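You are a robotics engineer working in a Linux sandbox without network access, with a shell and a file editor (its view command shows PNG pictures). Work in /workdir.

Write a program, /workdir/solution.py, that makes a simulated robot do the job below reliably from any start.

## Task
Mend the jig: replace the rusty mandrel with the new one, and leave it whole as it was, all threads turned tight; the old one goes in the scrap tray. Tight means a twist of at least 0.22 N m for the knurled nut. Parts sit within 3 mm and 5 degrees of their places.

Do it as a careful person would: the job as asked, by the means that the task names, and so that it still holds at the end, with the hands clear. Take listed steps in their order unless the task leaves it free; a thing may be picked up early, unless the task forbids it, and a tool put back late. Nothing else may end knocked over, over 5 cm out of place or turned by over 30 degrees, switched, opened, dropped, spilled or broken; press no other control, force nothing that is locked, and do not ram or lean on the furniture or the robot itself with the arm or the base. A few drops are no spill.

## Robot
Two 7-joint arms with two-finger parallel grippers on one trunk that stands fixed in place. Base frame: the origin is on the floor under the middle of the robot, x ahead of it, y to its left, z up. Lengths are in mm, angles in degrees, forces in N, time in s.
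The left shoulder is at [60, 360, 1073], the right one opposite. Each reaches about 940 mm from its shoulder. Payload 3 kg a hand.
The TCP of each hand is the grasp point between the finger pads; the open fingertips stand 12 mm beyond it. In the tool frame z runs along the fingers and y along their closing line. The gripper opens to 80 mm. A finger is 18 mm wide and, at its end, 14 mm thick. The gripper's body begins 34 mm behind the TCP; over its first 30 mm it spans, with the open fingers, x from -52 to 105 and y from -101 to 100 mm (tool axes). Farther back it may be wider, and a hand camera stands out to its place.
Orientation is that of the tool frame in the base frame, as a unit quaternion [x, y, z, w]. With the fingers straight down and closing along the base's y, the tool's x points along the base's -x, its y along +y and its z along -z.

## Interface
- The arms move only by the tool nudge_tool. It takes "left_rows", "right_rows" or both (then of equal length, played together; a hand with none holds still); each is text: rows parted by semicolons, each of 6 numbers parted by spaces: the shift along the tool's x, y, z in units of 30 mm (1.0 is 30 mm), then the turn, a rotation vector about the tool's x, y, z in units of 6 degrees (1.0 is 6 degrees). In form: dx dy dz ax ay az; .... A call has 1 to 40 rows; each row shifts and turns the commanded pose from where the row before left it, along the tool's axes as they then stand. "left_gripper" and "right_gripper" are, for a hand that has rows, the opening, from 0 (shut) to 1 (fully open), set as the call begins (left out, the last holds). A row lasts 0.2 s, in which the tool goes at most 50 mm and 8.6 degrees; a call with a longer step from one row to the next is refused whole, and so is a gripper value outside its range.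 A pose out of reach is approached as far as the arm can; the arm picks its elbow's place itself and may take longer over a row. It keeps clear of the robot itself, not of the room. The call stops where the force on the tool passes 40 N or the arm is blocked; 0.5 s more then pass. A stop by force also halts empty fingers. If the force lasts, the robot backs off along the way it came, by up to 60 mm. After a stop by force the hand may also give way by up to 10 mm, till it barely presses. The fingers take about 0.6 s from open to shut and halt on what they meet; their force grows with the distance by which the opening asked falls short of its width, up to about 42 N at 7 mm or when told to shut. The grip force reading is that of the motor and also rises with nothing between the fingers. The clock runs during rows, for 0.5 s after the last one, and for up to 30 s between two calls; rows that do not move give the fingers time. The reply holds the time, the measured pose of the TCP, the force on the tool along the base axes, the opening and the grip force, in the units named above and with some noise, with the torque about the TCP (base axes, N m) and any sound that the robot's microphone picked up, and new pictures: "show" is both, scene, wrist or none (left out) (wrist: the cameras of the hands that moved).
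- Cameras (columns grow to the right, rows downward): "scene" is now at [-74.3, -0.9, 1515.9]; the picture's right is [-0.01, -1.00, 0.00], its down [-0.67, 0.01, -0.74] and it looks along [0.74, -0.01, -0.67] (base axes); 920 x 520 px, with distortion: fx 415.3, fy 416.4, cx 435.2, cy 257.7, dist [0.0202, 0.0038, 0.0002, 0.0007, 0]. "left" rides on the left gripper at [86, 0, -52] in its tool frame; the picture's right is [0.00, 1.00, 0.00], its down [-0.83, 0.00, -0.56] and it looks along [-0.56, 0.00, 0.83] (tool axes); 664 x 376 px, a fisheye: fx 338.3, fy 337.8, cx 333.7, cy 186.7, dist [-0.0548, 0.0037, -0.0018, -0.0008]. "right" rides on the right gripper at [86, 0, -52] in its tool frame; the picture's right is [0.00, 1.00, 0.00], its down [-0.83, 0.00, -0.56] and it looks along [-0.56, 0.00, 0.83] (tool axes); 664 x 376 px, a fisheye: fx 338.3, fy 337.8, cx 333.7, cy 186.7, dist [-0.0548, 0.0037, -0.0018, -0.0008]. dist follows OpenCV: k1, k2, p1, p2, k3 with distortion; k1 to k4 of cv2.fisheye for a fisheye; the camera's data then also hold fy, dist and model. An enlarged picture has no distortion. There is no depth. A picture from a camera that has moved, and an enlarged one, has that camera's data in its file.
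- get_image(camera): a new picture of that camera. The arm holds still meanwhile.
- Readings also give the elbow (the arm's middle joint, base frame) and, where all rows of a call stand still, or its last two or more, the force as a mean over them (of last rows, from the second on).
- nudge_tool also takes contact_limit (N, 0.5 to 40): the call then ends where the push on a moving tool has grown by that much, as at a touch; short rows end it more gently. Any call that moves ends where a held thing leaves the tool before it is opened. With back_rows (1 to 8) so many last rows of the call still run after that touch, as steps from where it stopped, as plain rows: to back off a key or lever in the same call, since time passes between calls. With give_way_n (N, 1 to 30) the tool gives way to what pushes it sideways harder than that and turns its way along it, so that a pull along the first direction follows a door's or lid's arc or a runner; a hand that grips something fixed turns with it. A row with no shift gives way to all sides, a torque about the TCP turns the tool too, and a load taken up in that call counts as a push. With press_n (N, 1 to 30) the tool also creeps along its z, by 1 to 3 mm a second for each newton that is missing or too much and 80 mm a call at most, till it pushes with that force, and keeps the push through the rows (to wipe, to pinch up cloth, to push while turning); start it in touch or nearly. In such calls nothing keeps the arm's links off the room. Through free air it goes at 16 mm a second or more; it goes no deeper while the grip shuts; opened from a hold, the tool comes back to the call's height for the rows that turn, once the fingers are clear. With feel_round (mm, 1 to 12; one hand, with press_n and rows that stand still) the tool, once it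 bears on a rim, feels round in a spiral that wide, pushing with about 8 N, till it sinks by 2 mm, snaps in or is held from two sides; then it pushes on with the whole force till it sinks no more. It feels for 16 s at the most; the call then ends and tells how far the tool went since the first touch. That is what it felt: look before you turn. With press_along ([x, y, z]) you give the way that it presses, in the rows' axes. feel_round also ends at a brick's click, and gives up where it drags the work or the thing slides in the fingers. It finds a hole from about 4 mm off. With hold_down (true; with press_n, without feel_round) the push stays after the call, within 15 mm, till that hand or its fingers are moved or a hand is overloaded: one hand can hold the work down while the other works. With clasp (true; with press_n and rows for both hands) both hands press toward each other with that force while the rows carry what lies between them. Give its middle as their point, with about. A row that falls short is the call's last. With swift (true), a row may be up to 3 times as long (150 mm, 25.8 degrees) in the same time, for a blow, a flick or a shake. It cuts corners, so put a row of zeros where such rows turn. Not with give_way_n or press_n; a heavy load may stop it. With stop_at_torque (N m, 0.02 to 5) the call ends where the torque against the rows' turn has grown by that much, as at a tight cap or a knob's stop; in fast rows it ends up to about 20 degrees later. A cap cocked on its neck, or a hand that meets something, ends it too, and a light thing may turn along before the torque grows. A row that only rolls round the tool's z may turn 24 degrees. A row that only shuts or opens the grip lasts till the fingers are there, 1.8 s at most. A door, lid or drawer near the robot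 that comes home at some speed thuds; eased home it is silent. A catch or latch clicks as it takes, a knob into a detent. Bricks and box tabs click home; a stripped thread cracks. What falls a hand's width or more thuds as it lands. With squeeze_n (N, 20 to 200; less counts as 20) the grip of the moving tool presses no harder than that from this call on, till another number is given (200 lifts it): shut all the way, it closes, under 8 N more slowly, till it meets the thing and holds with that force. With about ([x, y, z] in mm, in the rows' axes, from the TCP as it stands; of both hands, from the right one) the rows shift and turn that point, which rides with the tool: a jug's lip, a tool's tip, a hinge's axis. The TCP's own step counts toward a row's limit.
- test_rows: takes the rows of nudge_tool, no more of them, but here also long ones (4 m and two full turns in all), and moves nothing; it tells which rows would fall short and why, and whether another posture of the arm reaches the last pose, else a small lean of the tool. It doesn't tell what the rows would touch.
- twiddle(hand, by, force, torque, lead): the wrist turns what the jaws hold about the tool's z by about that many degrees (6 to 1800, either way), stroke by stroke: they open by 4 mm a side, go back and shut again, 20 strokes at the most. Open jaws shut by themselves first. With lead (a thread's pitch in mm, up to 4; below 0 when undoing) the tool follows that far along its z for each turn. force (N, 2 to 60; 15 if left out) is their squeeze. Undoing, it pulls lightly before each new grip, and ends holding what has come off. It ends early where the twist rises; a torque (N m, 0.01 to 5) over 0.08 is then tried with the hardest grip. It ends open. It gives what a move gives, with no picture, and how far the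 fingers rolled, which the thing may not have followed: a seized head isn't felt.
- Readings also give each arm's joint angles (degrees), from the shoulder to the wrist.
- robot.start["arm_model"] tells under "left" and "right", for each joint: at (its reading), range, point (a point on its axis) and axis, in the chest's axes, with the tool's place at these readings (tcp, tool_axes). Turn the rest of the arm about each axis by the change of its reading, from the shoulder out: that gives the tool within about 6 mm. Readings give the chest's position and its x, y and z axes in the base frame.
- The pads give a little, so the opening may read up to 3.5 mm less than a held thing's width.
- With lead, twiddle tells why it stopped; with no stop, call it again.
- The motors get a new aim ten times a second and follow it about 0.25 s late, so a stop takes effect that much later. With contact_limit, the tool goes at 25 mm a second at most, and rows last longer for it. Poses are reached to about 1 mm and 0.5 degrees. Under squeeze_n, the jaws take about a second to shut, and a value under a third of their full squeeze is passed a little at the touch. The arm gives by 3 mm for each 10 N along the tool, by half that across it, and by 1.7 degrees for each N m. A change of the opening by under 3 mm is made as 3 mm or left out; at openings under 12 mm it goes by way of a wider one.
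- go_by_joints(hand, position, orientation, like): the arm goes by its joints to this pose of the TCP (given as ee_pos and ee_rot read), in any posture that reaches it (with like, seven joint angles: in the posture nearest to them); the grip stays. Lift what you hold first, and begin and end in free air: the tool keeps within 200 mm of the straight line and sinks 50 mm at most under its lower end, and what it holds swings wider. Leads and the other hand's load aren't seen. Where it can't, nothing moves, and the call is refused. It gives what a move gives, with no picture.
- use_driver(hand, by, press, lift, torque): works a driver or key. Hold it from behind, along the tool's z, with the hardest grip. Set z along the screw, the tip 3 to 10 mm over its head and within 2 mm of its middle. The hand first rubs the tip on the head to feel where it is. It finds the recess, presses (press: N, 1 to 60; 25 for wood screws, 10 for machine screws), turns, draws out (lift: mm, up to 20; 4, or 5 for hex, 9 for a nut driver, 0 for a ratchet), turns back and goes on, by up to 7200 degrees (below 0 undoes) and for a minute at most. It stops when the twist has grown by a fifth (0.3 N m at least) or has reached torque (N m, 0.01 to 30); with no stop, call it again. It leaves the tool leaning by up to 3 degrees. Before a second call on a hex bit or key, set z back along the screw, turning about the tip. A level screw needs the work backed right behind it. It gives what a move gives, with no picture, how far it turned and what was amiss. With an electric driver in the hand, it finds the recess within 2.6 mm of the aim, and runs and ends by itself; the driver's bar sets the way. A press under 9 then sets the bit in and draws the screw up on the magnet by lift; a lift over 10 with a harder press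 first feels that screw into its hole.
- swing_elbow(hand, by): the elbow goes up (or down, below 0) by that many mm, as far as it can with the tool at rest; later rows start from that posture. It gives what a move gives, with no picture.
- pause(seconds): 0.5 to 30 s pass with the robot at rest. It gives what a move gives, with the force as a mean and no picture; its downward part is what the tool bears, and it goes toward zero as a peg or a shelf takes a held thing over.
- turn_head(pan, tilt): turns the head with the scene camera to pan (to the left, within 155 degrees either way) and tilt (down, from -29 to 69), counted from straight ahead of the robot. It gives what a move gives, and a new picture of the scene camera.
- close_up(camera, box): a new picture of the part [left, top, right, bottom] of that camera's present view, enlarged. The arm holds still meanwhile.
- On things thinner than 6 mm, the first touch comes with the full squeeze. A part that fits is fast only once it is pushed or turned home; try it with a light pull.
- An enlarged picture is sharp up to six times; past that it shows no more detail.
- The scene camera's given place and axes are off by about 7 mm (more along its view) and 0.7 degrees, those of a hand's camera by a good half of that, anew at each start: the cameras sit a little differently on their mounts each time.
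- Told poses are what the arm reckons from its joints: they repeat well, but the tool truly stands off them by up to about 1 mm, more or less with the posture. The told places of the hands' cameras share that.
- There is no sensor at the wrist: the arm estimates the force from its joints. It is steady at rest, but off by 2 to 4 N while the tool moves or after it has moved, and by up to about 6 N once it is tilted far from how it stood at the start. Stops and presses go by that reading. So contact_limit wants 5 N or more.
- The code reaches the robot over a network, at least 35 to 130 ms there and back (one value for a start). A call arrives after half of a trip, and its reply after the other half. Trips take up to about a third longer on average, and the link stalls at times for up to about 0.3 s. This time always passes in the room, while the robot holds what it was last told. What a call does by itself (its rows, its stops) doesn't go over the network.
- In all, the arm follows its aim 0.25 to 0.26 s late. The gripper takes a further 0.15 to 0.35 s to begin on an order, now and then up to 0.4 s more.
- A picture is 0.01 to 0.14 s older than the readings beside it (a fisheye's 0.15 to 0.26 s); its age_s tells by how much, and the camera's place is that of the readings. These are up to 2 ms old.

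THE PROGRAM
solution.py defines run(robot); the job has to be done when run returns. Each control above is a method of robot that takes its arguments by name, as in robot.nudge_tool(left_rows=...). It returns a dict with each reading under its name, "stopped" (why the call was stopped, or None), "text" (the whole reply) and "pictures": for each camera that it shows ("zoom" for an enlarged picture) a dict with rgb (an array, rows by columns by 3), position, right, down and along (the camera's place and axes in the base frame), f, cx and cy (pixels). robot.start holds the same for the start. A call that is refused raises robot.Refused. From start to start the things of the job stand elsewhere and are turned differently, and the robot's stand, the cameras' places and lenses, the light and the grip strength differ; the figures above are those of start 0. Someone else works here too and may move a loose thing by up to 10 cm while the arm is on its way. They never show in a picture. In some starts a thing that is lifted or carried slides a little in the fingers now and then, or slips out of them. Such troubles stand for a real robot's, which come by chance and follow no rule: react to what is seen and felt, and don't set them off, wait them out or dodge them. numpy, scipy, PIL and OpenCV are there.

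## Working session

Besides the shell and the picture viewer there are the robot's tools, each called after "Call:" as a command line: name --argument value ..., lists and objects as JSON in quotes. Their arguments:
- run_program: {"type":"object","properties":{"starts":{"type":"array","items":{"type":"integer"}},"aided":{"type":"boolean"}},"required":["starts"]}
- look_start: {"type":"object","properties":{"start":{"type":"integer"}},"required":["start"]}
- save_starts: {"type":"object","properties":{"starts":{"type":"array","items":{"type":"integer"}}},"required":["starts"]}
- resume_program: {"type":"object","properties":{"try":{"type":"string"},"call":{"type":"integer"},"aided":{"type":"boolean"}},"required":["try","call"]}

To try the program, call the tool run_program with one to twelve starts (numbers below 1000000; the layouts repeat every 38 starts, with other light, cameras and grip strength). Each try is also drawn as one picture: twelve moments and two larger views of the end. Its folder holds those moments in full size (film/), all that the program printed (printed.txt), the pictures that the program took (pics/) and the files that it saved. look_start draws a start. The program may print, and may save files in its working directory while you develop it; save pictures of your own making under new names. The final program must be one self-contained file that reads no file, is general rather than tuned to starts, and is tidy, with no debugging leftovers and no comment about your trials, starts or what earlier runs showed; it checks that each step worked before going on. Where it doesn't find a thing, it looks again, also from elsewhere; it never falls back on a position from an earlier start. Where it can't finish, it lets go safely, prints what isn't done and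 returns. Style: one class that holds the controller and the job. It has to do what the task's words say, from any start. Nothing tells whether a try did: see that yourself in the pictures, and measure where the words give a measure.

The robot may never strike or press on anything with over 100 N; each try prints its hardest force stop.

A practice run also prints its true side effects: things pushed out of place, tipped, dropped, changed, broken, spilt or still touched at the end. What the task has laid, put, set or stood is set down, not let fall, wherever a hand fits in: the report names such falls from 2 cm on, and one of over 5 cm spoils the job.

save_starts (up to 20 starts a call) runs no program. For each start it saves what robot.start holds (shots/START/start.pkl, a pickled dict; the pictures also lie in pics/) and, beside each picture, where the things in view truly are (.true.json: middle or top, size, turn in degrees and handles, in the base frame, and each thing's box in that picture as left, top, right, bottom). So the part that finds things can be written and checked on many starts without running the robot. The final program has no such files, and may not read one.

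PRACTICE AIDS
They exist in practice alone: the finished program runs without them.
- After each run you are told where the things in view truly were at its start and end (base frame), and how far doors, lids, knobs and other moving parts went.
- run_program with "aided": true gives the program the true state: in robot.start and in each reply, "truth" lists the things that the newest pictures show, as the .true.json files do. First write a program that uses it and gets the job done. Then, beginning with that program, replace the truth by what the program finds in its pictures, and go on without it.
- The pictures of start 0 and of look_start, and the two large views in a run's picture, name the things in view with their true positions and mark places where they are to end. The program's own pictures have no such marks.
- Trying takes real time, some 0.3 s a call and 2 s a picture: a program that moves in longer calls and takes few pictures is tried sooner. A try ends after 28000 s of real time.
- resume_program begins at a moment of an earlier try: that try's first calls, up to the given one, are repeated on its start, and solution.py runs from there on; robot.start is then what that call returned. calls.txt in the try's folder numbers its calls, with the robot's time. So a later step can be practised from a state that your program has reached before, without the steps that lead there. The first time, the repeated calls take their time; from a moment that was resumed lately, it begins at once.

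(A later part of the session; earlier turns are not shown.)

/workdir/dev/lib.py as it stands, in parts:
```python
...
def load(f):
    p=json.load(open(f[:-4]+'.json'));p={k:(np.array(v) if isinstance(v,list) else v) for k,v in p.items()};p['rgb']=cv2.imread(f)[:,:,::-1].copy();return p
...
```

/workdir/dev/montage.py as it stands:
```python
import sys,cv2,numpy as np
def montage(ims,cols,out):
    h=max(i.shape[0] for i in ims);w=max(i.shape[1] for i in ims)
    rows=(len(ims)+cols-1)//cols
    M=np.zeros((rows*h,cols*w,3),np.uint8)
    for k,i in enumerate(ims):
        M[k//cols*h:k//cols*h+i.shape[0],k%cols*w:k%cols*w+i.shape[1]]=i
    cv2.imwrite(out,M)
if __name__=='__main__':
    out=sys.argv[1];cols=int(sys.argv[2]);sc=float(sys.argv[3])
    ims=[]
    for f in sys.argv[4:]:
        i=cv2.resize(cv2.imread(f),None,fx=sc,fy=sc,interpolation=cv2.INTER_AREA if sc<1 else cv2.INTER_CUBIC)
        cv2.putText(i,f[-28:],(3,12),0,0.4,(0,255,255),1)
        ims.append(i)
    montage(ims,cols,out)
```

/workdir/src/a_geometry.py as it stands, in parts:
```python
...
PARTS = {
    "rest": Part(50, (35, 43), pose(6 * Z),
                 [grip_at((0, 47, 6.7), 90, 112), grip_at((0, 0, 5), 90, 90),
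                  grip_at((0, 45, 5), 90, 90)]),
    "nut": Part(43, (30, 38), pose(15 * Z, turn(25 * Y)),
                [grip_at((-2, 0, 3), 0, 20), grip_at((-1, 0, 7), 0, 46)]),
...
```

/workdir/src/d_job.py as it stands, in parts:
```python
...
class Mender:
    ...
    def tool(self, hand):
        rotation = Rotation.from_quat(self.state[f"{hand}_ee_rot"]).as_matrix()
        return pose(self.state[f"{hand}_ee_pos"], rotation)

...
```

Call:
run_program --starts '[39,42,43,44,45,46,47,48,49,50,51,53]' --aided true

```text
start 39: the program ran to its end; ended at 543 s after 277 calls; force stops 2, the hardest at 40 N; side effects: none; picture: runs/034_start39/film.png
truly, at the start (base frame, mm): new mandrel middle [659.0, -221.0, 798.0], turned -112.0 degrees; paper rest middle [735.0, -30.0, 782.0], turned -90.0 degrees; knurled nut middle [735.0, -30.0, 764.0], turned -90.0 degrees; rusty mandrel middle [735.0, -30.0, 810.0], turned -90.0 degrees; scrap tray top [748.0, 158.0, 724.0], turned -74.0 degrees; mandrel holder middle [686.0, -232.0, 735.0], turned -112.0 degrees; scrap tray middle [748.0, 158.0, 735.0], turned -74.0 degrees
truly, at the end (base frame, mm): new mandrel middle [735.0, -30.0, 810.0], turned -93.0 degrees; paper rest middle [735.0, -31.0, 782.0], turned -90.0 degrees; knurled nut middle [735.0, -30.0, 764.0], turned -173.0 degrees; rusty mandrel middle [750.0, 159.0, 730.0], turned 106.0 degrees; scrap tray top [748.0, 158.0, 724.0], turned -74.0 degrees; mandrel holder middle [686.0, -232.0, 735.0], turned -112.0 degrees; catch tray middle [745.0, 535.0, 731.0], turned -90.0 degrees; top plate middle [630.0, 580.0, 732.0], turned -90.0 degrees; scrap tray middle [748.0, 158.0, 735.0], turned -74.0 degrees; hand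 wheel middle [737.0, 660.0, 747.0], turned 112.0 degrees; thumb nut middle [605.0, 687.0, 728.0], turned -90.0 degrees; thumb nut middle [663.0, 687.0, 728.0], turned -90.0 degrees; steel roller middle [800.0, 652.0, 743.0], turned 5.0 degrees; roller rest middle [795.0, 660.0, 732.0], turned -90.0 degrees
The jig is mended, and the rusty mandrel lies in the scrap tray.

start 42: the program ran to its end; ended at 524 s after 267 calls; force stops 0; side effects: none; picture: runs/034_start42/film.png
truly, at the start (base frame, mm): new mandrel middle [820.0, -337.0, 798.0], turned -53.0 degrees; paper rest middle [735.0, -80.0, 782.0], turned -90.0 degrees; knurled nut middle [735.0, -80.0, 764.0], turned -90.0 degrees; rusty mandrel middle [735.0, -80.0, 810.0], turned -90.0 degrees; scrap tray top [823.0, 94.0, 724.0], turned -97.0 degrees; scrap tray middle [823.0, 94.0, 735.0], turned -97.0 degrees; mandrel holder middle [844.0, -319.0, 735.0], turned -53.0 degrees
truly, at the end (base frame, mm): new mandrel middle [735.0, -80.0, 810.0], turned -43.0 degrees; paper rest middle [735.0, -80.0, 782.0], turned 90.0 degrees; knurled nut middle [735.0, -80.0, 764.0], turned 23.0 degrees; rusty mandrel middle [827.0, 93.0, 730.0], turned 83.0 degrees; scrap tray top [823.0, 94.0, 724.0], turned -97.0 degrees; top plate middle [630.0, 530.0, 732.0], turned -90.0 degrees; catch tray middle [745.0, 485.0, 731.0], turned -90.0 degrees; mandrel holder middle [844.0, -319.0, 735.0], turned -53.0 degrees; hand wheel middle [737.0, 610.0, 747.0], turned 112.0 degrees; thumb nut middle [605.0, 637.0, 728.0], turned -90.0 degrees; thumb nut middle [663.0, 637.0, 728.0], turned -90.0 degrees; steel roller middle [800.0, 602.0, 743.0], turned 5.0 degrees; roller rest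 middle [795.0, 610.0, 732.0], turned -90.0 degrees; thumb nut middle [605.0, 695.0, 728.0], turned -90.0 degrees; brass roller middle [857.0, 610.0, 745.0], turned 0.0 degrees; thumb nut middle [663.0, 695.0, 728.0], turned -90.0 degrees
The jig is mended, and the rusty mandrel lies in the scrap tray.

start 43: the program ran to its end; ended at 570 s after 292 calls; force stops 1, the hardest at 40 N; side effects: none; picture: runs/034_start43/film.png
truly, at the start (base frame, mm): new mandrel middle [787.0, -203.0, 798.0], turned -114.0 degrees; paper rest middle [735.0, -30.0, 782.0], turned -90.0 degrees; knurled nut middle [735.0, -30.0, 764.0], turned -90.0 degrees; rusty mandrel middle [735.0, -30.0, 810.0], turned -90.0 degrees; scrap tray top [749.0, 205.0, 724.0], turned -115.0 degrees; scrap tray middle [749.0, 205.0, 735.0], turned -115.0 degrees; mandrel holder middle [814.0, -215.0, 735.0], turned -114.0 degrees
truly, at the end (base frame, mm): new mandrel middle [735.0, -30.0, 810.0], turned -96.0 degrees; paper rest middle [735.0, -31.0, 782.0], turned -90.0 degrees; knurled nut middle [735.0, -30.0, 764.0], turned -4.0 degrees; rusty mandrel middle [749.0, 209.0, 730.0], turned -115.0 degrees; scrap tray top [751.0, 207.0, 724.0], turned -115.0 degrees; catch tray middle [745.0, 535.0, 731.0], turned -90.0 degrees; top plate middle [630.0, 580.0, 732.0], turned -90.0 degrees; scrap tray middle [751.0, 207.0, 735.0], turned -115.0 degrees; mandrel holder middle [814.0, -216.0, 735.0], turned -114.0 degrees; hand wheel middle [737.0, 660.0, 747.0], turned 112.0 degrees; thumb nut middle [605.0, 687.0, 728.0], turned -90.0 degrees; thumb nut middle [663.0, 687.0, 728.0], turned -90.0 degrees; steel roller middle [800.0, 652.0, 743.0], turned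 5.0 degrees; roller rest middle [795.0, 660.0, 732.0], turned -90.0 degrees
182 s: the knurled nut slipped out of the fingers
The jig is mended, and the rusty mandrel lies in the scrap tray.

start 44: the program ran to its end; ended at 863 s after 347 calls; force stops 1, the hardest at 40 N; side effects: rol nut is still touched; picture: runs/034_start44/film.png
truly, at the start (base frame, mm): new mandrel middle [729.0, -294.0, 798.0], turned -57.0 degrees; paper rest middle [735.0, -80.0, 782.0], turned -90.0 degrees; knurled nut middle [735.0, -80.0, 764.0], turned -90.0 degrees; rusty mandrel middle [735.0, -80.0, 810.0], turned -90.0 degrees; scrap tray top [832.0, 122.0, 724.0], turned -111.0 degrees; mandrel holder middle [754.0, -278.0, 735.0], turned -57.0 degrees; scrap tray middle [832.0, 122.0, 735.0], turned -111.0 degrees
truly, at the end (base frame, mm): new mandrel middle [839.0, -109.0, 726.0], turned 41.0 degrees; paper rest middle [659.0, 171.0, 726.0], turned -103.0 degrees; knurled nut middle [661.0, 398.0, 765.0], turned 24.0 degrees; rusty mandrel middle [656.0, 61.0, 726.0], turned -106.0 degrees; scrap tray top [832.0, 122.0, 724.0], turned -111.0 degrees; catch tray middle [745.0, 485.0, 731.0], turned -90.0 degrees; top plate middle [630.0, 530.0, 732.0], turned -90.0 degrees; hand wheel middle [737.0, 610.0, 747.0], turned 112.0 degrees; thumb nut middle [663.0, 637.0, 728.0], turned -90.0 degrees; thumb nut middle [605.0, 637.0, 728.0], turned -90.0 degrees; steel roller middle [800.0, 602.0, 743.0], turned 5.0 degrees; roller rest middle [795.0, 610.0, 732.0], turned -90.0 degrees; brass roller middle [857.0, 610.0, 745.0], turned 0.0 degrees; thumb nut middle [663.0, 695.0, 728.0], turned -90.0 degrees; thumb nut middle [605.0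, 695.0, 728.0], turned -90.0 degrees; scrap tray middle [832.0, 122.0, 735.0], turned -111.0 degrees
269 s: the new mandrel is not where it was expected
323 s: no hand can take the new mandrel
354 s: no hand can take the new mandrel
463 s: can't find the new mandrel
580 s: can't find the new mandrel
716 s: can't find the new mandrel
776 s: can't find the new mandrel
dev stop

start 45: the program ran to its end; ended at 616 s after 312 calls; force stops 1, the hardest at 50 N; side effects: none; picture: runs/034_start45/film.png
truly, at the start (base frame, mm): new mandrel middle [673.0, -271.0, 798.0], turned -51.0 degrees; paper rest middle [735.0, -30.0, 782.0], turned -90.0 degrees; knurled nut middle [735.0, -30.0, 764.0], turned -90.0 degrees; rusty mandrel middle [735.0, -30.0, 810.0], turned -90.0 degrees; scrap tray top [691.0, 231.0, 724.0], turned -90.0 degrees; mandrel holder middle [696.0, -252.0, 735.0], turned -51.0 degrees; scrap tray middle [691.0, 231.0, 735.0], turned -90.0 degrees
truly, at the end (base frame, mm): new mandrel middle [735.0, -30.0, 810.0], turned 5.0 degrees; paper rest middle [735.0, -30.0, 782.0], turned -90.0 degrees; knurled nut middle [735.0, -30.0, 764.0], turned -8.0 degrees; rusty mandrel middle [711.0, 230.0, 730.0], turned 108.0 degrees; scrap tray top [691.0, 231.0, 724.0], turned -90.0 degrees; mandrel holder middle [695.0, -253.0, 735.0], turned -51.0 degrees; scrap tray middle [691.0, 231.0, 735.0], turned -90.0 degrees; catch tray middle [745.0, 535.0, 731.0], turned -90.0 degrees; top plate middle [630.0, 580.0, 732.0], turned -90.0 degrees; hand wheel middle [737.0, 660.0, 747.0], turned 112.0 degrees; thumb nut middle [605.0, 687.0, 728.0], turned -90.0 degrees; thumb nut middle [663.0, 687.0, 728.0], turned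 -90.0 degrees; steel roller middle [800.0, 652.0, 743.0], turned 5.0 degrees; roller rest middle [795.0, 660.0, 732.0], turned -90.0 degrees
211 s: the rusty mandrel slipped out of the fingers
477 s: the rusty mandrel slipped out of the fingers
The jig is mended, and the rusty mandrel lies in the scrap tray.

start 46: the program ran to its end; ended at 605 s after 302 calls; force stops 3, the hardest at 46 N; side effects: none; picture: runs/034_start46/film.png
truly, at the start (base frame, mm): new mandrel middle [682.0, -189.0, 798.0], turned -114.0 degrees; paper rest middle [785.0, -30.0, 782.0], turned -90.0 degrees; knurled nut middle [785.0, -30.0, 764.0], turned -90.0 degrees; rusty mandrel middle [785.0, -30.0, 810.0], turned -90.0 degrees; scrap tray top [789.0, 258.0, 724.0], turned -124.0 degrees; mandrel holder middle [710.0, -201.0, 735.0], turned -114.0 degrees; scrap tray middle [789.0, 258.0, 735.0], turned -124.0 degrees
truly, at the end (base frame, mm): new mandrel middle [785.0, -30.0, 810.0], turned -86.0 degrees; paper rest middle [785.0, -31.0, 782.0], turned -91.0 degrees; knurled nut middle [785.0, -30.0, 764.0], turned 161.0 degrees; rusty mandrel middle [789.0, 259.0, 730.0], turned -126.0 degrees; scrap tray top [791.0, 261.0, 724.0], turned -124.0 degrees; mandrel holder middle [710.0, -201.0, 735.0], turned -114.0 degrees; scrap tray middle [791.0, 261.0, 735.0], turned -124.0 degrees; top plate middle [680.0, 580.0, 732.0], turned -90.0 degrees; catch tray middle [795.0, 535.0, 731.0], turned -90.0 degrees; thumb nut middle [655.0, 687.0, 728.0], turned -90.0 degrees; hand wheel middle [787.0, 660.0, 747.0], turned 112.0 degrees; thumb nut middle [713.0, 687.0, 728.0], turned -90.0 degrees
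The jig is mended, and the rusty mandrel lies in the scrap tray.

start 47: the program ran to its end; ended at 589 s after 300 calls; force stops 3, the hardest at 40 N; side effects: none; picture: runs/034_start47/film.png
truly, at the start (base frame, mm): new mandrel middle [794.0, -221.0, 798.0], turned -85.0 degrees; paper rest middle [785.0, -80.0, 782.0], turned -90.0 degrees; knurled nut middle [785.0, -80.0, 764.0], turned -90.0 degrees; rusty mandrel middle [785.0, -80.0, 810.0], turned -90.0 degrees; scrap tray top [816.0, 199.0, 724.0], turned -74.0 degrees; scrap tray middle [816.0, 199.0, 735.0], turned -74.0 degrees
truly, at the end (base frame, mm): new mandrel middle [785.0, -80.0, 810.0], turned -76.0 degrees; paper rest middle [785.0, -80.0, 782.0], turned -90.0 degrees; knurled nut middle [785.0, -80.0, 764.0], turned -99.0 degrees; rusty mandrel middle [819.0, 200.0, 730.0], turned 105.0 degrees; scrap tray top [816.0, 199.0, 724.0], turned -74.0 degrees; top plate middle [680.0, 530.0, 732.0], turned -90.0 degrees; catch tray middle [795.0, 485.0, 731.0], turned -90.0 degrees; mandrel holder middle [824.0, -218.0, 735.0], turned -85.0 degrees; thumb nut middle [655.0, 637.0, 728.0], turned -90.0 degrees; hand wheel middle [787.0, 610.0, 747.0], turned 112.0 degrees; scrap tray middle [816.0, 199.0, 735.0], turned -74.0 degrees; thumb nut middle [713.0, 637.0, 728.0], turned -90.0 degrees; steel roller middle [850.0, 602.0, 743.0], turned 5.0 degrees; thumb nut middle [655.0, 695.0, 728.0], turned -90.0 degrees; thumb nut middle [713.0, 695.0, 728.0], turned -90.0 degrees; roller rest middle [845.0, 610.0, 732.0], turned -90.0 degrees
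The jig is mended, and the rusty mandrel lies in the scrap tray.

start 48: the program ran to its end; ended at 600 s after 327 calls; force stops 4, the hardest at 40 N; side effects: none; picture: runs/034_start48/film.png
truly, at the start (base frame, mm): new mandrel middle [755.0, -264.0, 798.0], turned -69.0 degrees; paper rest middle [735.0, -30.0, 782.0], turned -90.0 degrees; knurled nut middle [735.0, -30.0, 764.0], turned -90.0 degrees; rusty mandrel middle [735.0, -30.0, 810.0], turned -90.0 degrees; scrap tray top [712.0, 172.0, 724.0], turned -117.0 degrees; scrap tray middle [712.0, 172.0, 735.0], turned -117.0 degrees; mandrel holder middle [783.0, -254.0, 735.0], turned -69.0 degrees
truly, at the end (base frame, mm): new mandrel middle [735.0, -30.0, 810.0], turned -54.0 degrees; paper rest middle [735.0, -30.0, 782.0], turned -91.0 degrees; knurled nut middle [735.0, -30.0, 764.0], turned 145.0 degrees; rusty mandrel middle [713.0, 172.0, 730.0], turned -118.0 degrees; scrap tray top [712.0, 171.0, 724.0], turned -117.0 degrees; mandrel holder middle [783.0, -254.0, 735.0], turned -69.0 degrees; catch tray middle [745.0, 535.0, 731.0], turned -90.0 degrees; top plate middle [630.0, 580.0, 732.0], turned -90.0 degrees; scrap tray middle [712.0, 171.0, 735.0], turned -117.0 degrees; hand wheel middle [737.0, 660.0, 747.0], turned 112.0 degrees; thumb nut middle [605.0, 687.0, 728.0], turned -90.0 degrees; thumb nut middle [663.0, 687.0, 728.0], turned -90.0 degrees; steel roller middle [800.0, 652.0, 743.0], turned 5.0 degrees; roller rest middle [795.0, 660.0, 732.0], turned -90.0 degrees
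The jig is mended, and the rusty mandrel lies in the scrap tray.

start 49: the program ran to its end; ended at 501 s after 261 calls; force stops 0; side effects: none; picture: runs/034_start49/film.png
truly, at the start (base frame, mm): new mandrel middle [702.0, -235.0, 798.0], turned -102.0 degrees; paper rest middle [735.0, -30.0, 782.0], turned -90.0 degrees; knurled nut middle [735.0, -30.0, 764.0], turned -90.0 degrees; rusty mandrel middle [735.0, -30.0, 810.0], turned -90.0 degrees; scrap tray top [696.0, 241.0, 724.0], turned -76.0 degrees; mandrel holder middle [731.0, -242.0, 735.0], turned -102.0 degrees; scrap tray middle [696.0, 241.0, 735.0], turned -76.0 degrees
truly, at the end (base frame, mm): new mandrel middle [735.0, -30.0, 810.0], turned -94.0 degrees; paper rest middle [735.0, -30.0, 782.0], turned -90.0 degrees; knurled nut middle [735.0, -30.0, 764.0], turned -54.0 degrees; rusty mandrel middle [697.0, 243.0, 730.0], turned 103.0 degrees; scrap tray top [695.0, 243.0, 724.0], turned -76.0 degrees; scrap tray middle [695.0, 243.0, 735.0], turned -76.0 degrees; mandrel holder middle [731.0, -242.0, 735.0], turned -102.0 degrees; catch tray middle [745.0, 535.0, 731.0], turned -90.0 degrees; top plate middle [630.0, 580.0, 732.0], turned -90.0 degrees; hand wheel middle [737.0, 660.0, 747.0], turned 112.0 degrees; thumb nut middle [605.0, 687.0, 728.0], turned -90.0 degrees; thumb nut middle [663.0, 687.0, 728.0], turned -90.0 degrees; steel roller middle [800.0, 652.0, 743.0], turned 5.0 degrees; roller rest middle [795.0, 660.0, 732.0], turned -90.0 degrees
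The jig is mended, and the rusty mandrel lies in the scrap tray.

start 50: the program ran to its end; ended at 544 s after 288 calls; force stops 1, the hardest at 40 N; side effects: none; picture: runs/034_start50/film.png
truly, at the start (base frame, mm): new mandrel middle [722.0, -252.0, 798.0], turned -102.0 degrees; paper rest middle [735.0, -30.0, 782.0], turned -90.0 degrees; knurled nut middle [735.0, -30.0, 764.0], turned -90.0 degrees; rusty mandrel middle [735.0, -30.0, 810.0], turned -90.0 degrees; scrap tray top [801.0, 225.0, 724.0], turned -122.0 degrees; scrap tray middle [801.0, 225.0, 735.0], turned -122.0 degrees; mandrel holder middle [751.0, -259.0, 735.0], turned -102.0 degrees
truly, at the end (base frame, mm): new mandrel middle [735.0, -30.0, 810.0], turned -87.0 degrees; paper rest middle [735.0, -30.0, 782.0], turned -90.0 degrees; knurled nut middle [735.0, -30.0, 764.0], turned 177.0 degrees; rusty mandrel middle [800.0, 226.0, 730.0], turned -121.0 degrees; scrap tray top [801.0, 225.0, 724.0], turned -122.0 degrees; mandrel holder middle [751.0, -258.0, 735.0], turned -102.0 degrees; catch tray middle [745.0, 535.0, 731.0], turned -90.0 degrees; top plate middle [630.0, 580.0, 732.0], turned -90.0 degrees; scrap tray middle [801.0, 225.0, 735.0], turned -122.0 degrees; hand wheel middle [737.0, 660.0, 747.0], turned 112.0 degrees; thumb nut middle [605.0, 687.0, 728.0], turned -90.0 degrees; thumb nut middle [663.0, 687.0, 728.0], turned -90.0 degrees; steel roller middle [800.0, 652.0, 743.0], turned 5.0 degrees; roller rest middle [795.0, 660.0, 732.0], turned -90.0 degrees
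173 s: the knurled nut slipped out of the fingers
The jig is mended, and the rusty mandrel lies in the scrap tray.

start 51: the program ran to its end; ended at 586 s after 315 calls; force stops 3, the hardest at 40 N; side effects: none; picture: runs/034_start51/film.png
truly, at the start (base frame, mm): new mandrel middle [754.0, -233.0, 798.0], turned -107.0 degrees; paper rest middle [735.0, -30.0, 782.0], turned -90.0 degrees; knurled nut middle [735.0, -30.0, 764.0], turned -90.0 degrees; rusty mandrel middle [735.0, -30.0, 810.0], turned -90.0 degrees; scrap tray top [746.0, 136.0, 724.0], turned -114.0 degrees; mandrel holder middle [782.0, -242.0, 735.0], turned -107.0 degrees; scrap tray middle [746.0, 136.0, 735.0], turned -114.0 degrees
truly, at the end (base frame, mm): new mandrel middle [735.0, -30.0, 810.0], turned -99.0 degrees; paper rest middle [735.0, -30.0, 782.0], turned -90.0 degrees; knurled nut middle [735.0, -30.0, 764.0], turned -56.0 degrees; rusty mandrel middle [747.0, 139.0, 730.0], turned -115.0 degrees; scrap tray top [747.0, 137.0, 724.0], turned -114.0 degrees; mandrel holder middle [782.0, -242.0, 735.0], turned -107.0 degrees; catch tray middle [745.0, 535.0, 731.0], turned -90.0 degrees; top plate middle [630.0, 580.0, 732.0], turned -90.0 degrees; scrap tray middle [747.0, 137.0, 735.0], turned -114.0 degrees; hand wheel middle [737.0, 660.0, 747.0], turned 112.0 degrees; thumb nut middle [605.0, 687.0, 728.0], turned -90.0 degrees; thumb nut middle [663.0, 687.0, 728.0], turned -90.0 degrees; steel roller middle [800.0, 652.0, 743.0], turned 5.0 degrees; roller rest middle [795.0, 660.0, 732.0], turned -90.0 degrees
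The jig is mended, and the rusty mandrel lies in the scrap tray.

start 53: the program ran to its end; ended at 512 s after 276 calls; force stops 1, the hardest at 40 N; side effects: none; picture: runs/034_start53/film.png
truly, at the start (base frame, mm): new mandrel middle [715.0, -262.0, 798.0], turned -126.0 degrees; paper rest middle [735.0, -30.0, 782.0], turned -90.0 degrees; knurled nut middle [735.0, -30.0, 764.0], turned -90.0 degrees; rusty mandrel middle [735.0, -30.0, 810.0], turned -90.0 degrees; scrap tray top [726.0, 267.0, 724.0], turned -67.0 degrees; mandrel holder middle [739.0, -280.0, 735.0], turned -126.0 degrees; scrap tray middle [726.0, 267.0, 735.0], turned -67.0 degrees
truly, at the end (base frame, mm): new mandrel middle [735.0, -31.0, 810.0], turned -97.0 degrees; paper rest middle [735.0, -30.0, 782.0], turned -90.0 degrees; knurled nut middle [735.0, -30.0, 764.0], turned -91.0 degrees; rusty mandrel middle [730.0, 268.0, 730.0], turned 112.0 degrees; scrap tray top [727.0, 267.0, 724.0], turned -67.0 degrees; mandrel holder middle [739.0, -280.0, 735.0], turned -126.0 degrees; scrap tray middle [727.0, 267.0, 735.0], turned -67.0 degrees; catch tray middle [745.0, 535.0, 731.0], turned -90.0 degrees; top plate middle [630.0, 580.0, 732.0], turned -90.0 degrees; hand wheel middle [737.0, 660.0, 747.0], turned 112.0 degrees; thumb nut middle [605.0, 687.0, 728.0], turned -90.0 degrees; thumb nut middle [663.0, 687.0, 728.0], turned -90.0 degrees; steel roller middle [800.0, 652.0, 743.0], turned 5.0 degrees; roller rest middle [795.0, 660.0, 732.0], turned -90.0 degrees
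The jig is mended, and the rusty mandrel lies in the scrap tray.
```

```bash
cd /workdir; awk '/fit_mandrel/{f=1} f' runs/034_start44/log.txt | sed 's/ sd \[[^]]*\]//; s/ q \[[^]]*\]//' | cut -c1-210 | head -90
```

```text
107  220.1 ===== fit_mandrel real 410
107  220.1 plan_pick new (89, 'right', [1], 'z[ 62 -73 -29] x[ 18 -22  96]', array([ 42,  51, -27, 104, -86,  49, -29])) 2.4s
109  220.1    nudge r 17  -> [ 651.1 -204.6  879.1] w 19.2 F [2.2 3.5 1.7]
110  225.8    swing r 1 {'by': 15.55} -> [ 651.2 -204.4  879.4] w 19.2 F [1.7 3.2 1.3]
112  228.1 locate holder OK [0.99] [ 752.5 -277.2  720.1] tilt 0.6 yaw 33.3 moved [2.7 0.6] err [-1.5  0.8  0.1] true yaw -57.0 tilt 0
112  228.1 locate new OK [0.89] [ 729.1 -295.4  796.3] tilt 1.1 yaw -49.1 moved [2.4 0.7] err [ 0.1 -1.4 -1.7] true yaw -57.0 tilt 0
112  228.1 plan_pick new (89, 'right', [1], 'z[ 61 -73 -29] x[ 19 -23  96]', array([ 27,  47, -10, 104, -95,  59, -30])) 0.8s
113  228.1    nudge r 1 {'right_gripper': 0.38} -> [ 651.2 -204.6  879. ] w 30.0 F [1.3 3.7 0.8]
115  230.8    nudge r 7  -> [ 699.5 -260.8  817.9] w 30.0 F [2.4 2.5 2.9]
117  234.0 locate holder OK [1.0] [ 752.8 -277.3  720.3] tilt 0.5 yaw 33.3 moved [0.4 0.1] err [-1.2  0.7  0.3] true yaw -57.0 tilt 0
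117  234.0 locate new OK [0.87] [ 728.7 -294.8  797.1] tilt 0.6 yaw -50.6 moved [1.  0.7] err [-0.3 -0.8 -0.9] true yaw -57.0 tilt 0
118  234.0    nudge r 1  -> [ 699.3 -259.6  819. ] w 30.0 F [3.2 2.  1.8]
119  235.4    nudge r 16 {'contact_limit': 8} -> [ 726.6 -293.3  806.8] w 30.0 F [1.9 2.7 1.4]
120  239.2    nudge r 1 {'right_gripper': 0.0} -> [ 726.6 -293.2  806.6] w 8.4 F [2.5 2.7 1.5]
120  240.4 plan_held new (45, 0, array([731.9, -79.3, 819.4]), 'z[ 90 -33 -28] x[26 -9 96]', array([  36,   48,   -5,   98, -112,   53,  -31])) 0.1s
122  240.4    nudge r 19  -> [732.1 -79.1 877.2] w 8.2 F [2.1 1.4 2.4]
124  246.1 locate jig OK [0.91] [734.2 -80.1 720.8] tilt 0.2 yaw -0.1 moved [0.3 0.2] 
124  246.1 locate new OK [0.99, 0.96] [726.9 -77.4 872.8] tilt 2.9 yaw -19.9 moved [9.4 2.6] err [-7.1  2.6  3.8] true yaw -29.0 tilt 0
125  246.1    nudge r 1  -> [739.9 -80.9 877.4] w 8.2 F [1.8 2.3 0.9]
126  247.5    nudge r 8 {'contact_limit': 7} -> [739.8 -82.  839.6] w 8.2 F [1.9 2.9 2.4]
128  250.8 locate jig OK [0.93] [734.3 -80.4 720.8] tilt 0.2 yaw -0.2 moved [0.3 0. ] 
128  250.8 locate new OK [0.74, 1.0] [734.5 -80.4 834.7] tilt 2.2 yaw -20.0 moved [0.5 2.1] err [-7.5  2.6  2.7] true yaw -29.0 tilt 3
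129  250.8    nudge r 1  -> [738.9 -81.3 837.9] w 8.2 F [2.9 3.1 2. ]
130  252.9    nudge r 17 {'contact_limit': 6} -> [739.7 -81.8 836.3] w 8.2 F [2.5 1.3 2.8] stopped in row 4 (right hand): the force on the tool changed by as much as was asked; the commanded pose now lies on th
131  254.3    nudge r 1  -> [738.8 -81.8 838.1] w 8.2 F [2.5 1.9 1.5]
132  255.1    nudge r 17 {'contact_limit': 9} -> [739.9 -81.6 836.4] w 8.2 F [3.  1.9 2. ] stopped in row 6 (right hand): the force on the tool changed by as much as was asked; the commanded pose now lies on th
133  256.8    nudge r 1  -> [738.8 -81.7 837.8] w 8.2 F [2.6 2.2 0.9]
134  257.7    nudge r 1  -> [738.8 -81.4 840.7] w 8.2 F [2.9 1.9 0. ]
136  259.6 locate jig OK [0.93] [734.5 -80.2 720.6] tilt 0.1 yaw -0.1 moved [0.3 0.1] 
136  259.6 locate new OK [0.81, 0.94] [733.  -79.3 834.1] tilt 2.0 yaw -20.1 moved [1.6 2. ] err [-8.   3.7  2.1] true yaw -29.0 tilt 3
137  259.6    nudge r 1  -> [741.  -82.2 839.5] w 8.2 F [2.2 2.9 1.2]
138  261.6    nudge r 17 {'contact_limit': 6} -> [741.4 -82.2 818.7] w 8.2 F [2.9 2.8 2.9] stopped in row 17 (right hand): the force on the tool changed by as much as was asked; the commanded pose now lies on t
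139  265.6    nudge r 1 {'right_gripper': 0.24} -> [740.4 -82.3 819.1] w 19.2 F [3.6 2.6 2.6]
140  266.8    nudge r 5  -> [699.4 -67.4 826.5] w 19.2 F [3.3 2.9 1.7]
142  269.4 locate jig OK [0.81] [734.1 -80.2 720.3] tilt 0.1 yaw -0.1 moved [0.5 0. ] 
142  269.4 locate new FAIL [0.0] [839.0, -109.0, 726.0]
142  269.4 TROUBLE the new mandrel is not where it was expected
142  269.4 ===== recover real 511
143  269.4    nudge r 1 {'right_gripper': 0.38} -> [699.4 -67.5 826.3] w 30.2 F [3.1 3.  1.8]
144  272.1    nudge r 5  -> [657.6 -51.5 833.6] w 30.2 F [4.  1.6 1.7]
145  276.3 ===== find_lost real 521
147  277.3 locate new FAIL [0.0, 0.0, 0.0] [839.0, -109.0, 726.0]
147  277.3 locate new FAIL [0.39, 0.48, 0.47, 0.48, 0.48, 0.45, 0.48, 0.53, 0.49, 0.5, 0.44, 0.49] [839.0, -109.0, 726.0]
149  277.3    nudge r 28  -> [ 619.  -380.3 1020.7] w 30.2 F [-0.7  1.  -0.3]
151  296.0 locate new FAIL [0.0, 0.0, 0.0] [839.0, -109.0, 726.0]
151  296.0 locate new OK [0.83, 0.62, 0.55, 0.5, 0.36, 0.52, 0.87, 0.91, 0.65, 0.56, 0.44, 0.5] [641.1 175.5 727.5] tilt 89.5 yaw -156.5 moved [284.4 119. ] err [-197.9  284.5    1.5] true yaw 41.0 tilt 94
153  296.0    nudge r 19  -> [567.4 108.  959.9] w 30.2 F [ 0.8 -1.5  1.5]
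155  308.8 locate new FAIL [] [839.0, -109.0, 726.0]
155  308.8 locate new OK [0.0, 0.61, 0.52, 0.0, 0.0, 0.5, 0.47, 0.44, 0.66, 0.4, 0.0, 0.45] [643.6 189.7 732.8] tilt 85.4 yaw -50.9 moved [15.3  8.6] err [-195.4  298.7    6.8] true yaw 41.0 tilt 94
155  308.8 ===== fit_mandrel real 605
155  308.8 plan_pick new (35, 'right', [0], 'z[ 33  -9 -94] x[-28 -96   0]', array([ 48,  69,  -3,  59, -21,  44, -13])) 0.5s
157  308.8    nudge r 10  -> [565.   51.  834.9] w 30.2 F [0.9 0.7 0.9]
159  323.2 locate new OK [0.71] [646.7 194.9 722.8] tilt 89.8 yaw -16.2 moved [11.7  5. ] err [-192.3  303.9   -3.2] true yaw 41.0 tilt 94
159  323.2 plan_pick new None 0.2s
159  323.2 plan_pick new None 0.2s
159  323.2 TROUBLE no hand can take the new mandrel
159  323.2 ===== recover real 628
160  323.2    nudge r 1 {'right_gripper': 0.52} -> [565.1  51.1 835. ] w 41.3 F [0.9 0.6 0.9]
161  325.4    nudge r 6  -> [550.   55.3 877.4] w 41.3 F [0.8 0.9 0.3]
162  329.8 ===== find_lost real 637
164  330.9 locate new FAIL [0.0, 0.0] [839.0, -109.0, 726.0]
164  330.9 locate new FAIL [0.55, 0.48, 0.55, 0.44] [839.0, -109.0, 726.0]
166  330.9    nudge r 18  -> [ 618.2 -380.1 1019.9] w 41.3 F [-0.5 -0.4  0.6]
168  341.2 locate new FAIL [0.0, 0.0, 0.0] [839.0, -109.0, 726.0]
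168  341.2 locate new OK [0.83, 0.55, 0.47, 0.6, 0.0, 0.5, 0.69, 0.0, 0.57, 0.67, 0.48, 0.5] [641.8 176.2 725.8] tilt 88.5 yaw -87.2 moved [19.5 20.2] err [-197.2  285.2   -0.2] true yaw 41.0 tilt 94
170  341.2    nudge r 19  -> [569.  108.6 960.2] w 41.3 F [-1.  -0.3  0.6]
172  353.7 locate new FAIL [] [839.0, -109.0, 726.0]
172  353.7 locate new OK [0.39, 0.54, 0.53, 0.0, 0.52, 0.67, 0.46, 0.44, 0.46, 0.0, 0.41, 0.67] [678.9 181.6 727. ] tilt 94.2 yaw 82.5 moved [37.5 11.9] err [-160.1  290.6    1. ] true yaw 41.0 tilt 94
172  353.7 ===== fit_mandrel real 701
172  353.7 plan_pick new None 0.1s
172  353.7 plan_pick new None 0.4s
172  353.7 TROUBLE no hand can take the new mandrel
172  353.7 ===== recover real 702
173  366.4 ===== find_lost real 717
175  367.5 locate new FAIL [0.43, 0.0] [839.0, -109.0, 726.0]
175  367.5 locate new FAIL [0.87, 0.89] [839.0, -109.0, 726.0]
177  367.5    nudge r 19  -> [ 618.  -380.3 1020.2] w 41.3 F [-0.7 -0.2 -0.3]
179  376.9 locate new FAIL [0.0, 0.0, 0.0] [839.0, -109.0, 726.0]
179  376.9 locate new FAIL [0.48, 0.51, 0.52, 0.0, 0.39, 0.52, 0.62, 0.6, 0.46, 0.39] [839.0, -109.0, 726.0]
181  376.9    nudge r 12  -> [ 640.8 -118.2  959.6] w 41.3 F [-0.5  0.2 -0.1]
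183  388.9 locate jig OK [0.86] [735.4 -77.6 720.9] tilt 0.1 yaw 0.0 moved [2.9 0.2] 
185  390.6 locate new FAIL [0.0, 0.0, 0.0] [839.0, -109.0, 726.0]
185  390.6 locate new OK [0.0, 0.45, 0.45, 0.0, 0.6, 0.67] [764.7 188.6 739.4] tilt 66.4 yaw -108.0 moved [86.9 35.7] err [-74.3 297.6  13.4] true yaw 41.0 tilt 94
187  390.6    nudge r 10  -> [612.7  69.9 960.8] w 41.3 F [-0.6 -0.6  0.6]
189  400.0 locate new FAIL [] [839.0, -109.0, 726.0]
189  400.0 locate new FAIL [0.62, 0.5, 0.51, 0.51, 0.55, 0.47, 0.63, 0.52, 0.58, 0.53, 0.62, 0.48] [839.0, -109.0, 726.0]
191  400.0    nudge r 16  -> [ 634.6 -333.3  960.4] w 41.3 F [-0.2  0.8 -1.1]
193  419.6 locate jig OK [0.83] [735.7 -76.4 721.1] tilt 0.1 yaw 0.2 moved [1.3 0.2] 
195  421.8 locate new FAIL [0.0, 0.0, 0.0] [839.0, -109.0, 726.0]
195  421.8 locate new OK [0.72, 0.9, 0.48, 0.42, 0.67, 0.44, 0.52, 0.81, 0.48, 0.52, 0.85, 0.61] [1146.3  291.7  739. ] tilt 83.6 yaw -136.2 moved [395.3  19.4] err [307.3 400.7  13. ] true yaw 41.0 tilt 94
```

```bash
cd /workdir/runs/034_start44 && python ../../dev/montage.py /tmp/a.jpg 4 0.6 v117.jpg v124.jpg v128.jpg v136.jpg v142.jpg v147.jpg v151.jpg v185.jpg
```

```text
(no output)
```

View /tmp/a.jpg

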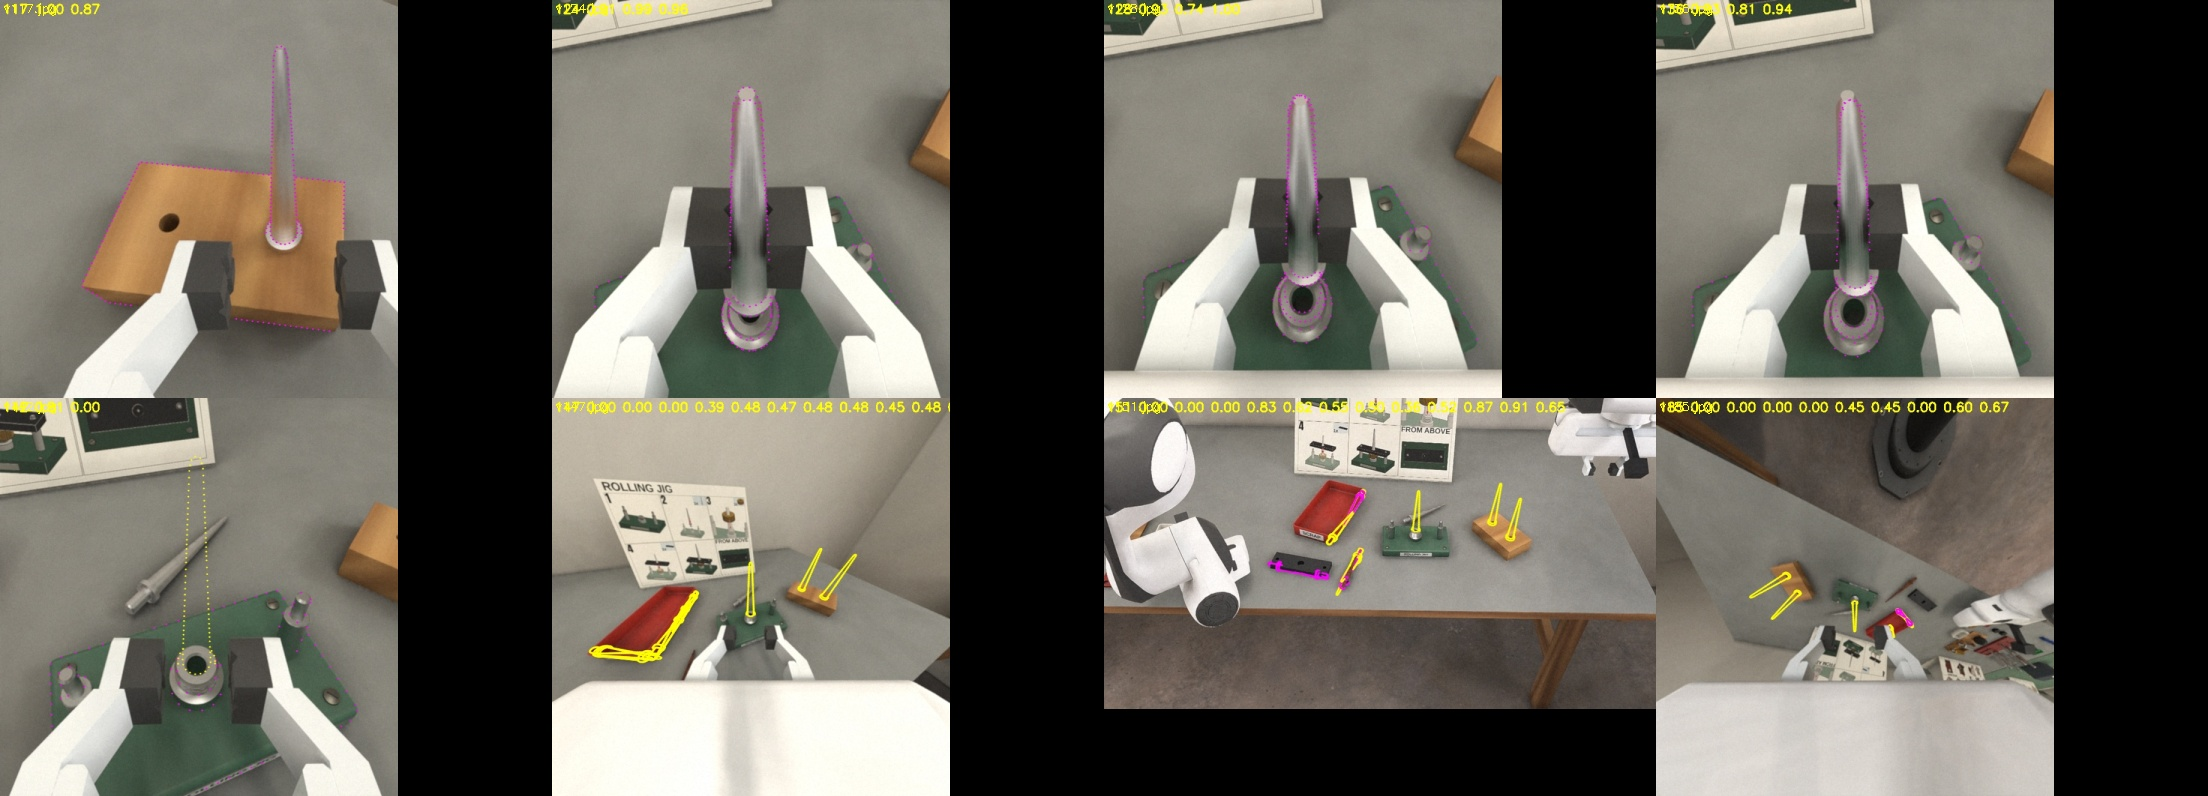

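```bash
cd /workdir && cat > dev/d7.py <<'EOF'
exec(open('/workdir/dev/off.py').read())
import glob,os
out=[]
for f in sorted(glob.glob('runs/0[23][1-6]_*/v*.pkl')):
    run=f.split('/')[1];n=f.split('/v')[-1][:-4]
    png,fo,c,items,*info=pickle.load(open(f,'rb'))
    if not info or len(items)<2 or len(items)>3 or not info[0]['holds']: continue
    a,b=items[-2:]
    if len(a[0])!=len(b[0]) or a[0][0][2]!=b[0][0][2]: continue
    hue=tuple(a[0][0][2])[:3];name={(-.4,)*3:'rest',(0,0,0):'new',(.4,.4,-.8):'nut'}.get(hue,'old')
    t=info[0]['truth'].get(name)
    h=[h for h,v in info[0]['holds'].items() if v[0]==name]
    if not t or not h: continue
    h=h[0];tool=info[0]['tools'][h];first=tool@np.linalg.inv(info[0]['holds'][h][2])
    d=np.array(t['centre'])-first[:3,3]
    out.append((name,run,n,d,tool[:3,:3].T@d,np.degrees(np.arccos(min(1,first[2,2]))),t['tilt']))
pickle.dump(out,open('/tmp/held.pkl','wb'))
for name in PARTS:
    o=[x for x in out if x[0]==name];D=np.array([x[4] for x in o]);md=np.median(D,0)
    print(name,len(o),'median tool',md,'mad',1.48*np.median(np.abs(D-md),0))
    for x in o:
        if np.linalg.norm(x[4]-md)>3 or abs(x[5]-x[6])>4.5: print('   ',x[1],x[2],'base',x[3],'tool',x[4],'tilt %.0f->%d'%x[5:])
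EOF
python dev/d7.py
```

```text
rest 64 median tool [-1.   0.2  0.6] mad [1.1 0.4 0.9]
    031_start2 280 base [-0.1  1.2  5.1] tool [-2.9  0.  -4.4] tilt 1->4
    031_start24 244 base [ 0.6  0.8 -3.9] tool [2.2 0.6 3.3] tilt 1->5
    031_start24 248 base [ 0.2  0.4 -3.8] tool [2.  0.2 3.2] tilt 4->0
nut 44 median tool [-0.4 -0.2  0.5] mad [1.9 0.3 1.9]
    031_start23 143 base [-2.8  0.9 -1.3] tool [-2.3 -0.4 -2.3] tilt 0->0
    031_start23 147 base [-2.9  0.9 -1.1] tool [-2.1 -0.4 -2.4] tilt 2->2
    034_start39 157 base [3.1 0.  2.6] tool [ 3.5 -0.3  2. ] tilt 1->0
    034_start39 161 base [3.  0.1 2.1] tool [ 3.3 -0.3  1.7] tilt 8->8
    034_start43 173 base [ 2.2 -0.  -5.7] tool [-4.6 -0.2  4. ] tilt 1->2
    034_start43 177 base [ 2.   0.1 -5.5] tool [-4.6 -0.3  3.7] tilt 1->2
    034_start45 168 base [-3.2  0.3 -2.3] tool [-3.2 -0.  -2.3] tilt 0->1
    034_start45 172 base [-3.1  0.4 -2.2] tool [-3.1 -0.1 -2.2] tilt 0->1
    034_start50 170 base [ 0.1  0.3 -4.8] tool [-4.5 -0.2  1.7] tilt 1->1
    034_start50 174 base [-0.2  0.5 -5. ] tool [-4.7 -0.4  1.8] tilt 3->4
old 47 median tool [-0.4  0.1  0.9] mad [1.3 0.5 1.6]
    026_start0 226 base [ 2.   2.6 -3.4] tool [-2.6  1.   3.8] tilt 94->95
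    031_start0 241 base [ 2.6  2.4 -2.8] tool [-3.   0.4  3.3] tilt 94->95
    031_start2 121 base [ 0.3  3.9 -0.4] tool [-3.7 -0.3  1. ] tilt 94->94
    031_start3 101 base [-0.7  4.4 -1.3] tool [-4.1  0.7  1.9] tilt 94->94
    034_start43 132 base [0.4 0.8 2.2] tool [-1.1 -0.4 -2.1] tilt 94->94
    034_start45 273 base [ 3.8  0.2 -0.7] tool [-3.6  0.2  1.3] tilt 94->95
    034_start48 288 base [ 3.6 -1.   0.1] tool [-3.7  0.8 -0. ] tilt 93->93
    034_start51 277 base [ 2.6 -1.3  1. ] tool [-2.9 -0.1 -0.9] tilt 93->94
new 50 median tool [-0.1 -0.   0.1] mad [1.3 0.4 1.6]
    026_start3 173 base [ 3.4 -0.6  0.1] tool [0.3 0.3 3.4] tilt 0->1
    026_start3 177 base [ 3.5 -0.7  0.4] tool [0.8 0.4 3.5] tilt 2->1
    026_start3 185 base [ 3.3 -0.1 -0.4] tool [-0.  -0.2  3.3] tilt 1->4
    031_start2 148 base [-3.  -0.1 -0.6] tool [-0.8  0.4 -3. ] tilt 2->2
    031_start3 128 base [ 1.   1.6 -2.6] tool [-2.5 -1.6  1.2] tilt 5->5
    034_start43 156 base [ 0.2  1.2 -4.4] tool [-3.9 -0.6  2.2] tilt 0->1
    034_start43 160 base [-0.   0.5 -3.6] tool [-3.4 -0.3  1.4] tilt 0->2
    034_start45 152 base [-0.5 -0.2  3. ] tool [ 2.8  0.3 -1.3] tilt 0->1
    034_start45 156 base [-0.   0.3  3. ] tool [ 2.9 -0.3 -0.9] tilt 1->1
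    034_start46 166 base [ 3.1  0.4 -2.2] tool [-2.  -0.6  3.3] tilt 0->1
    034_start46 170 base [ 2.7  0.3 -2.2] tool [-1.9 -0.5  2.9] tilt 2->2
    034_start49 127 base [1.2 0.2 2.8] tool [ 3.  -0.3  0.8] tilt 2->1
```

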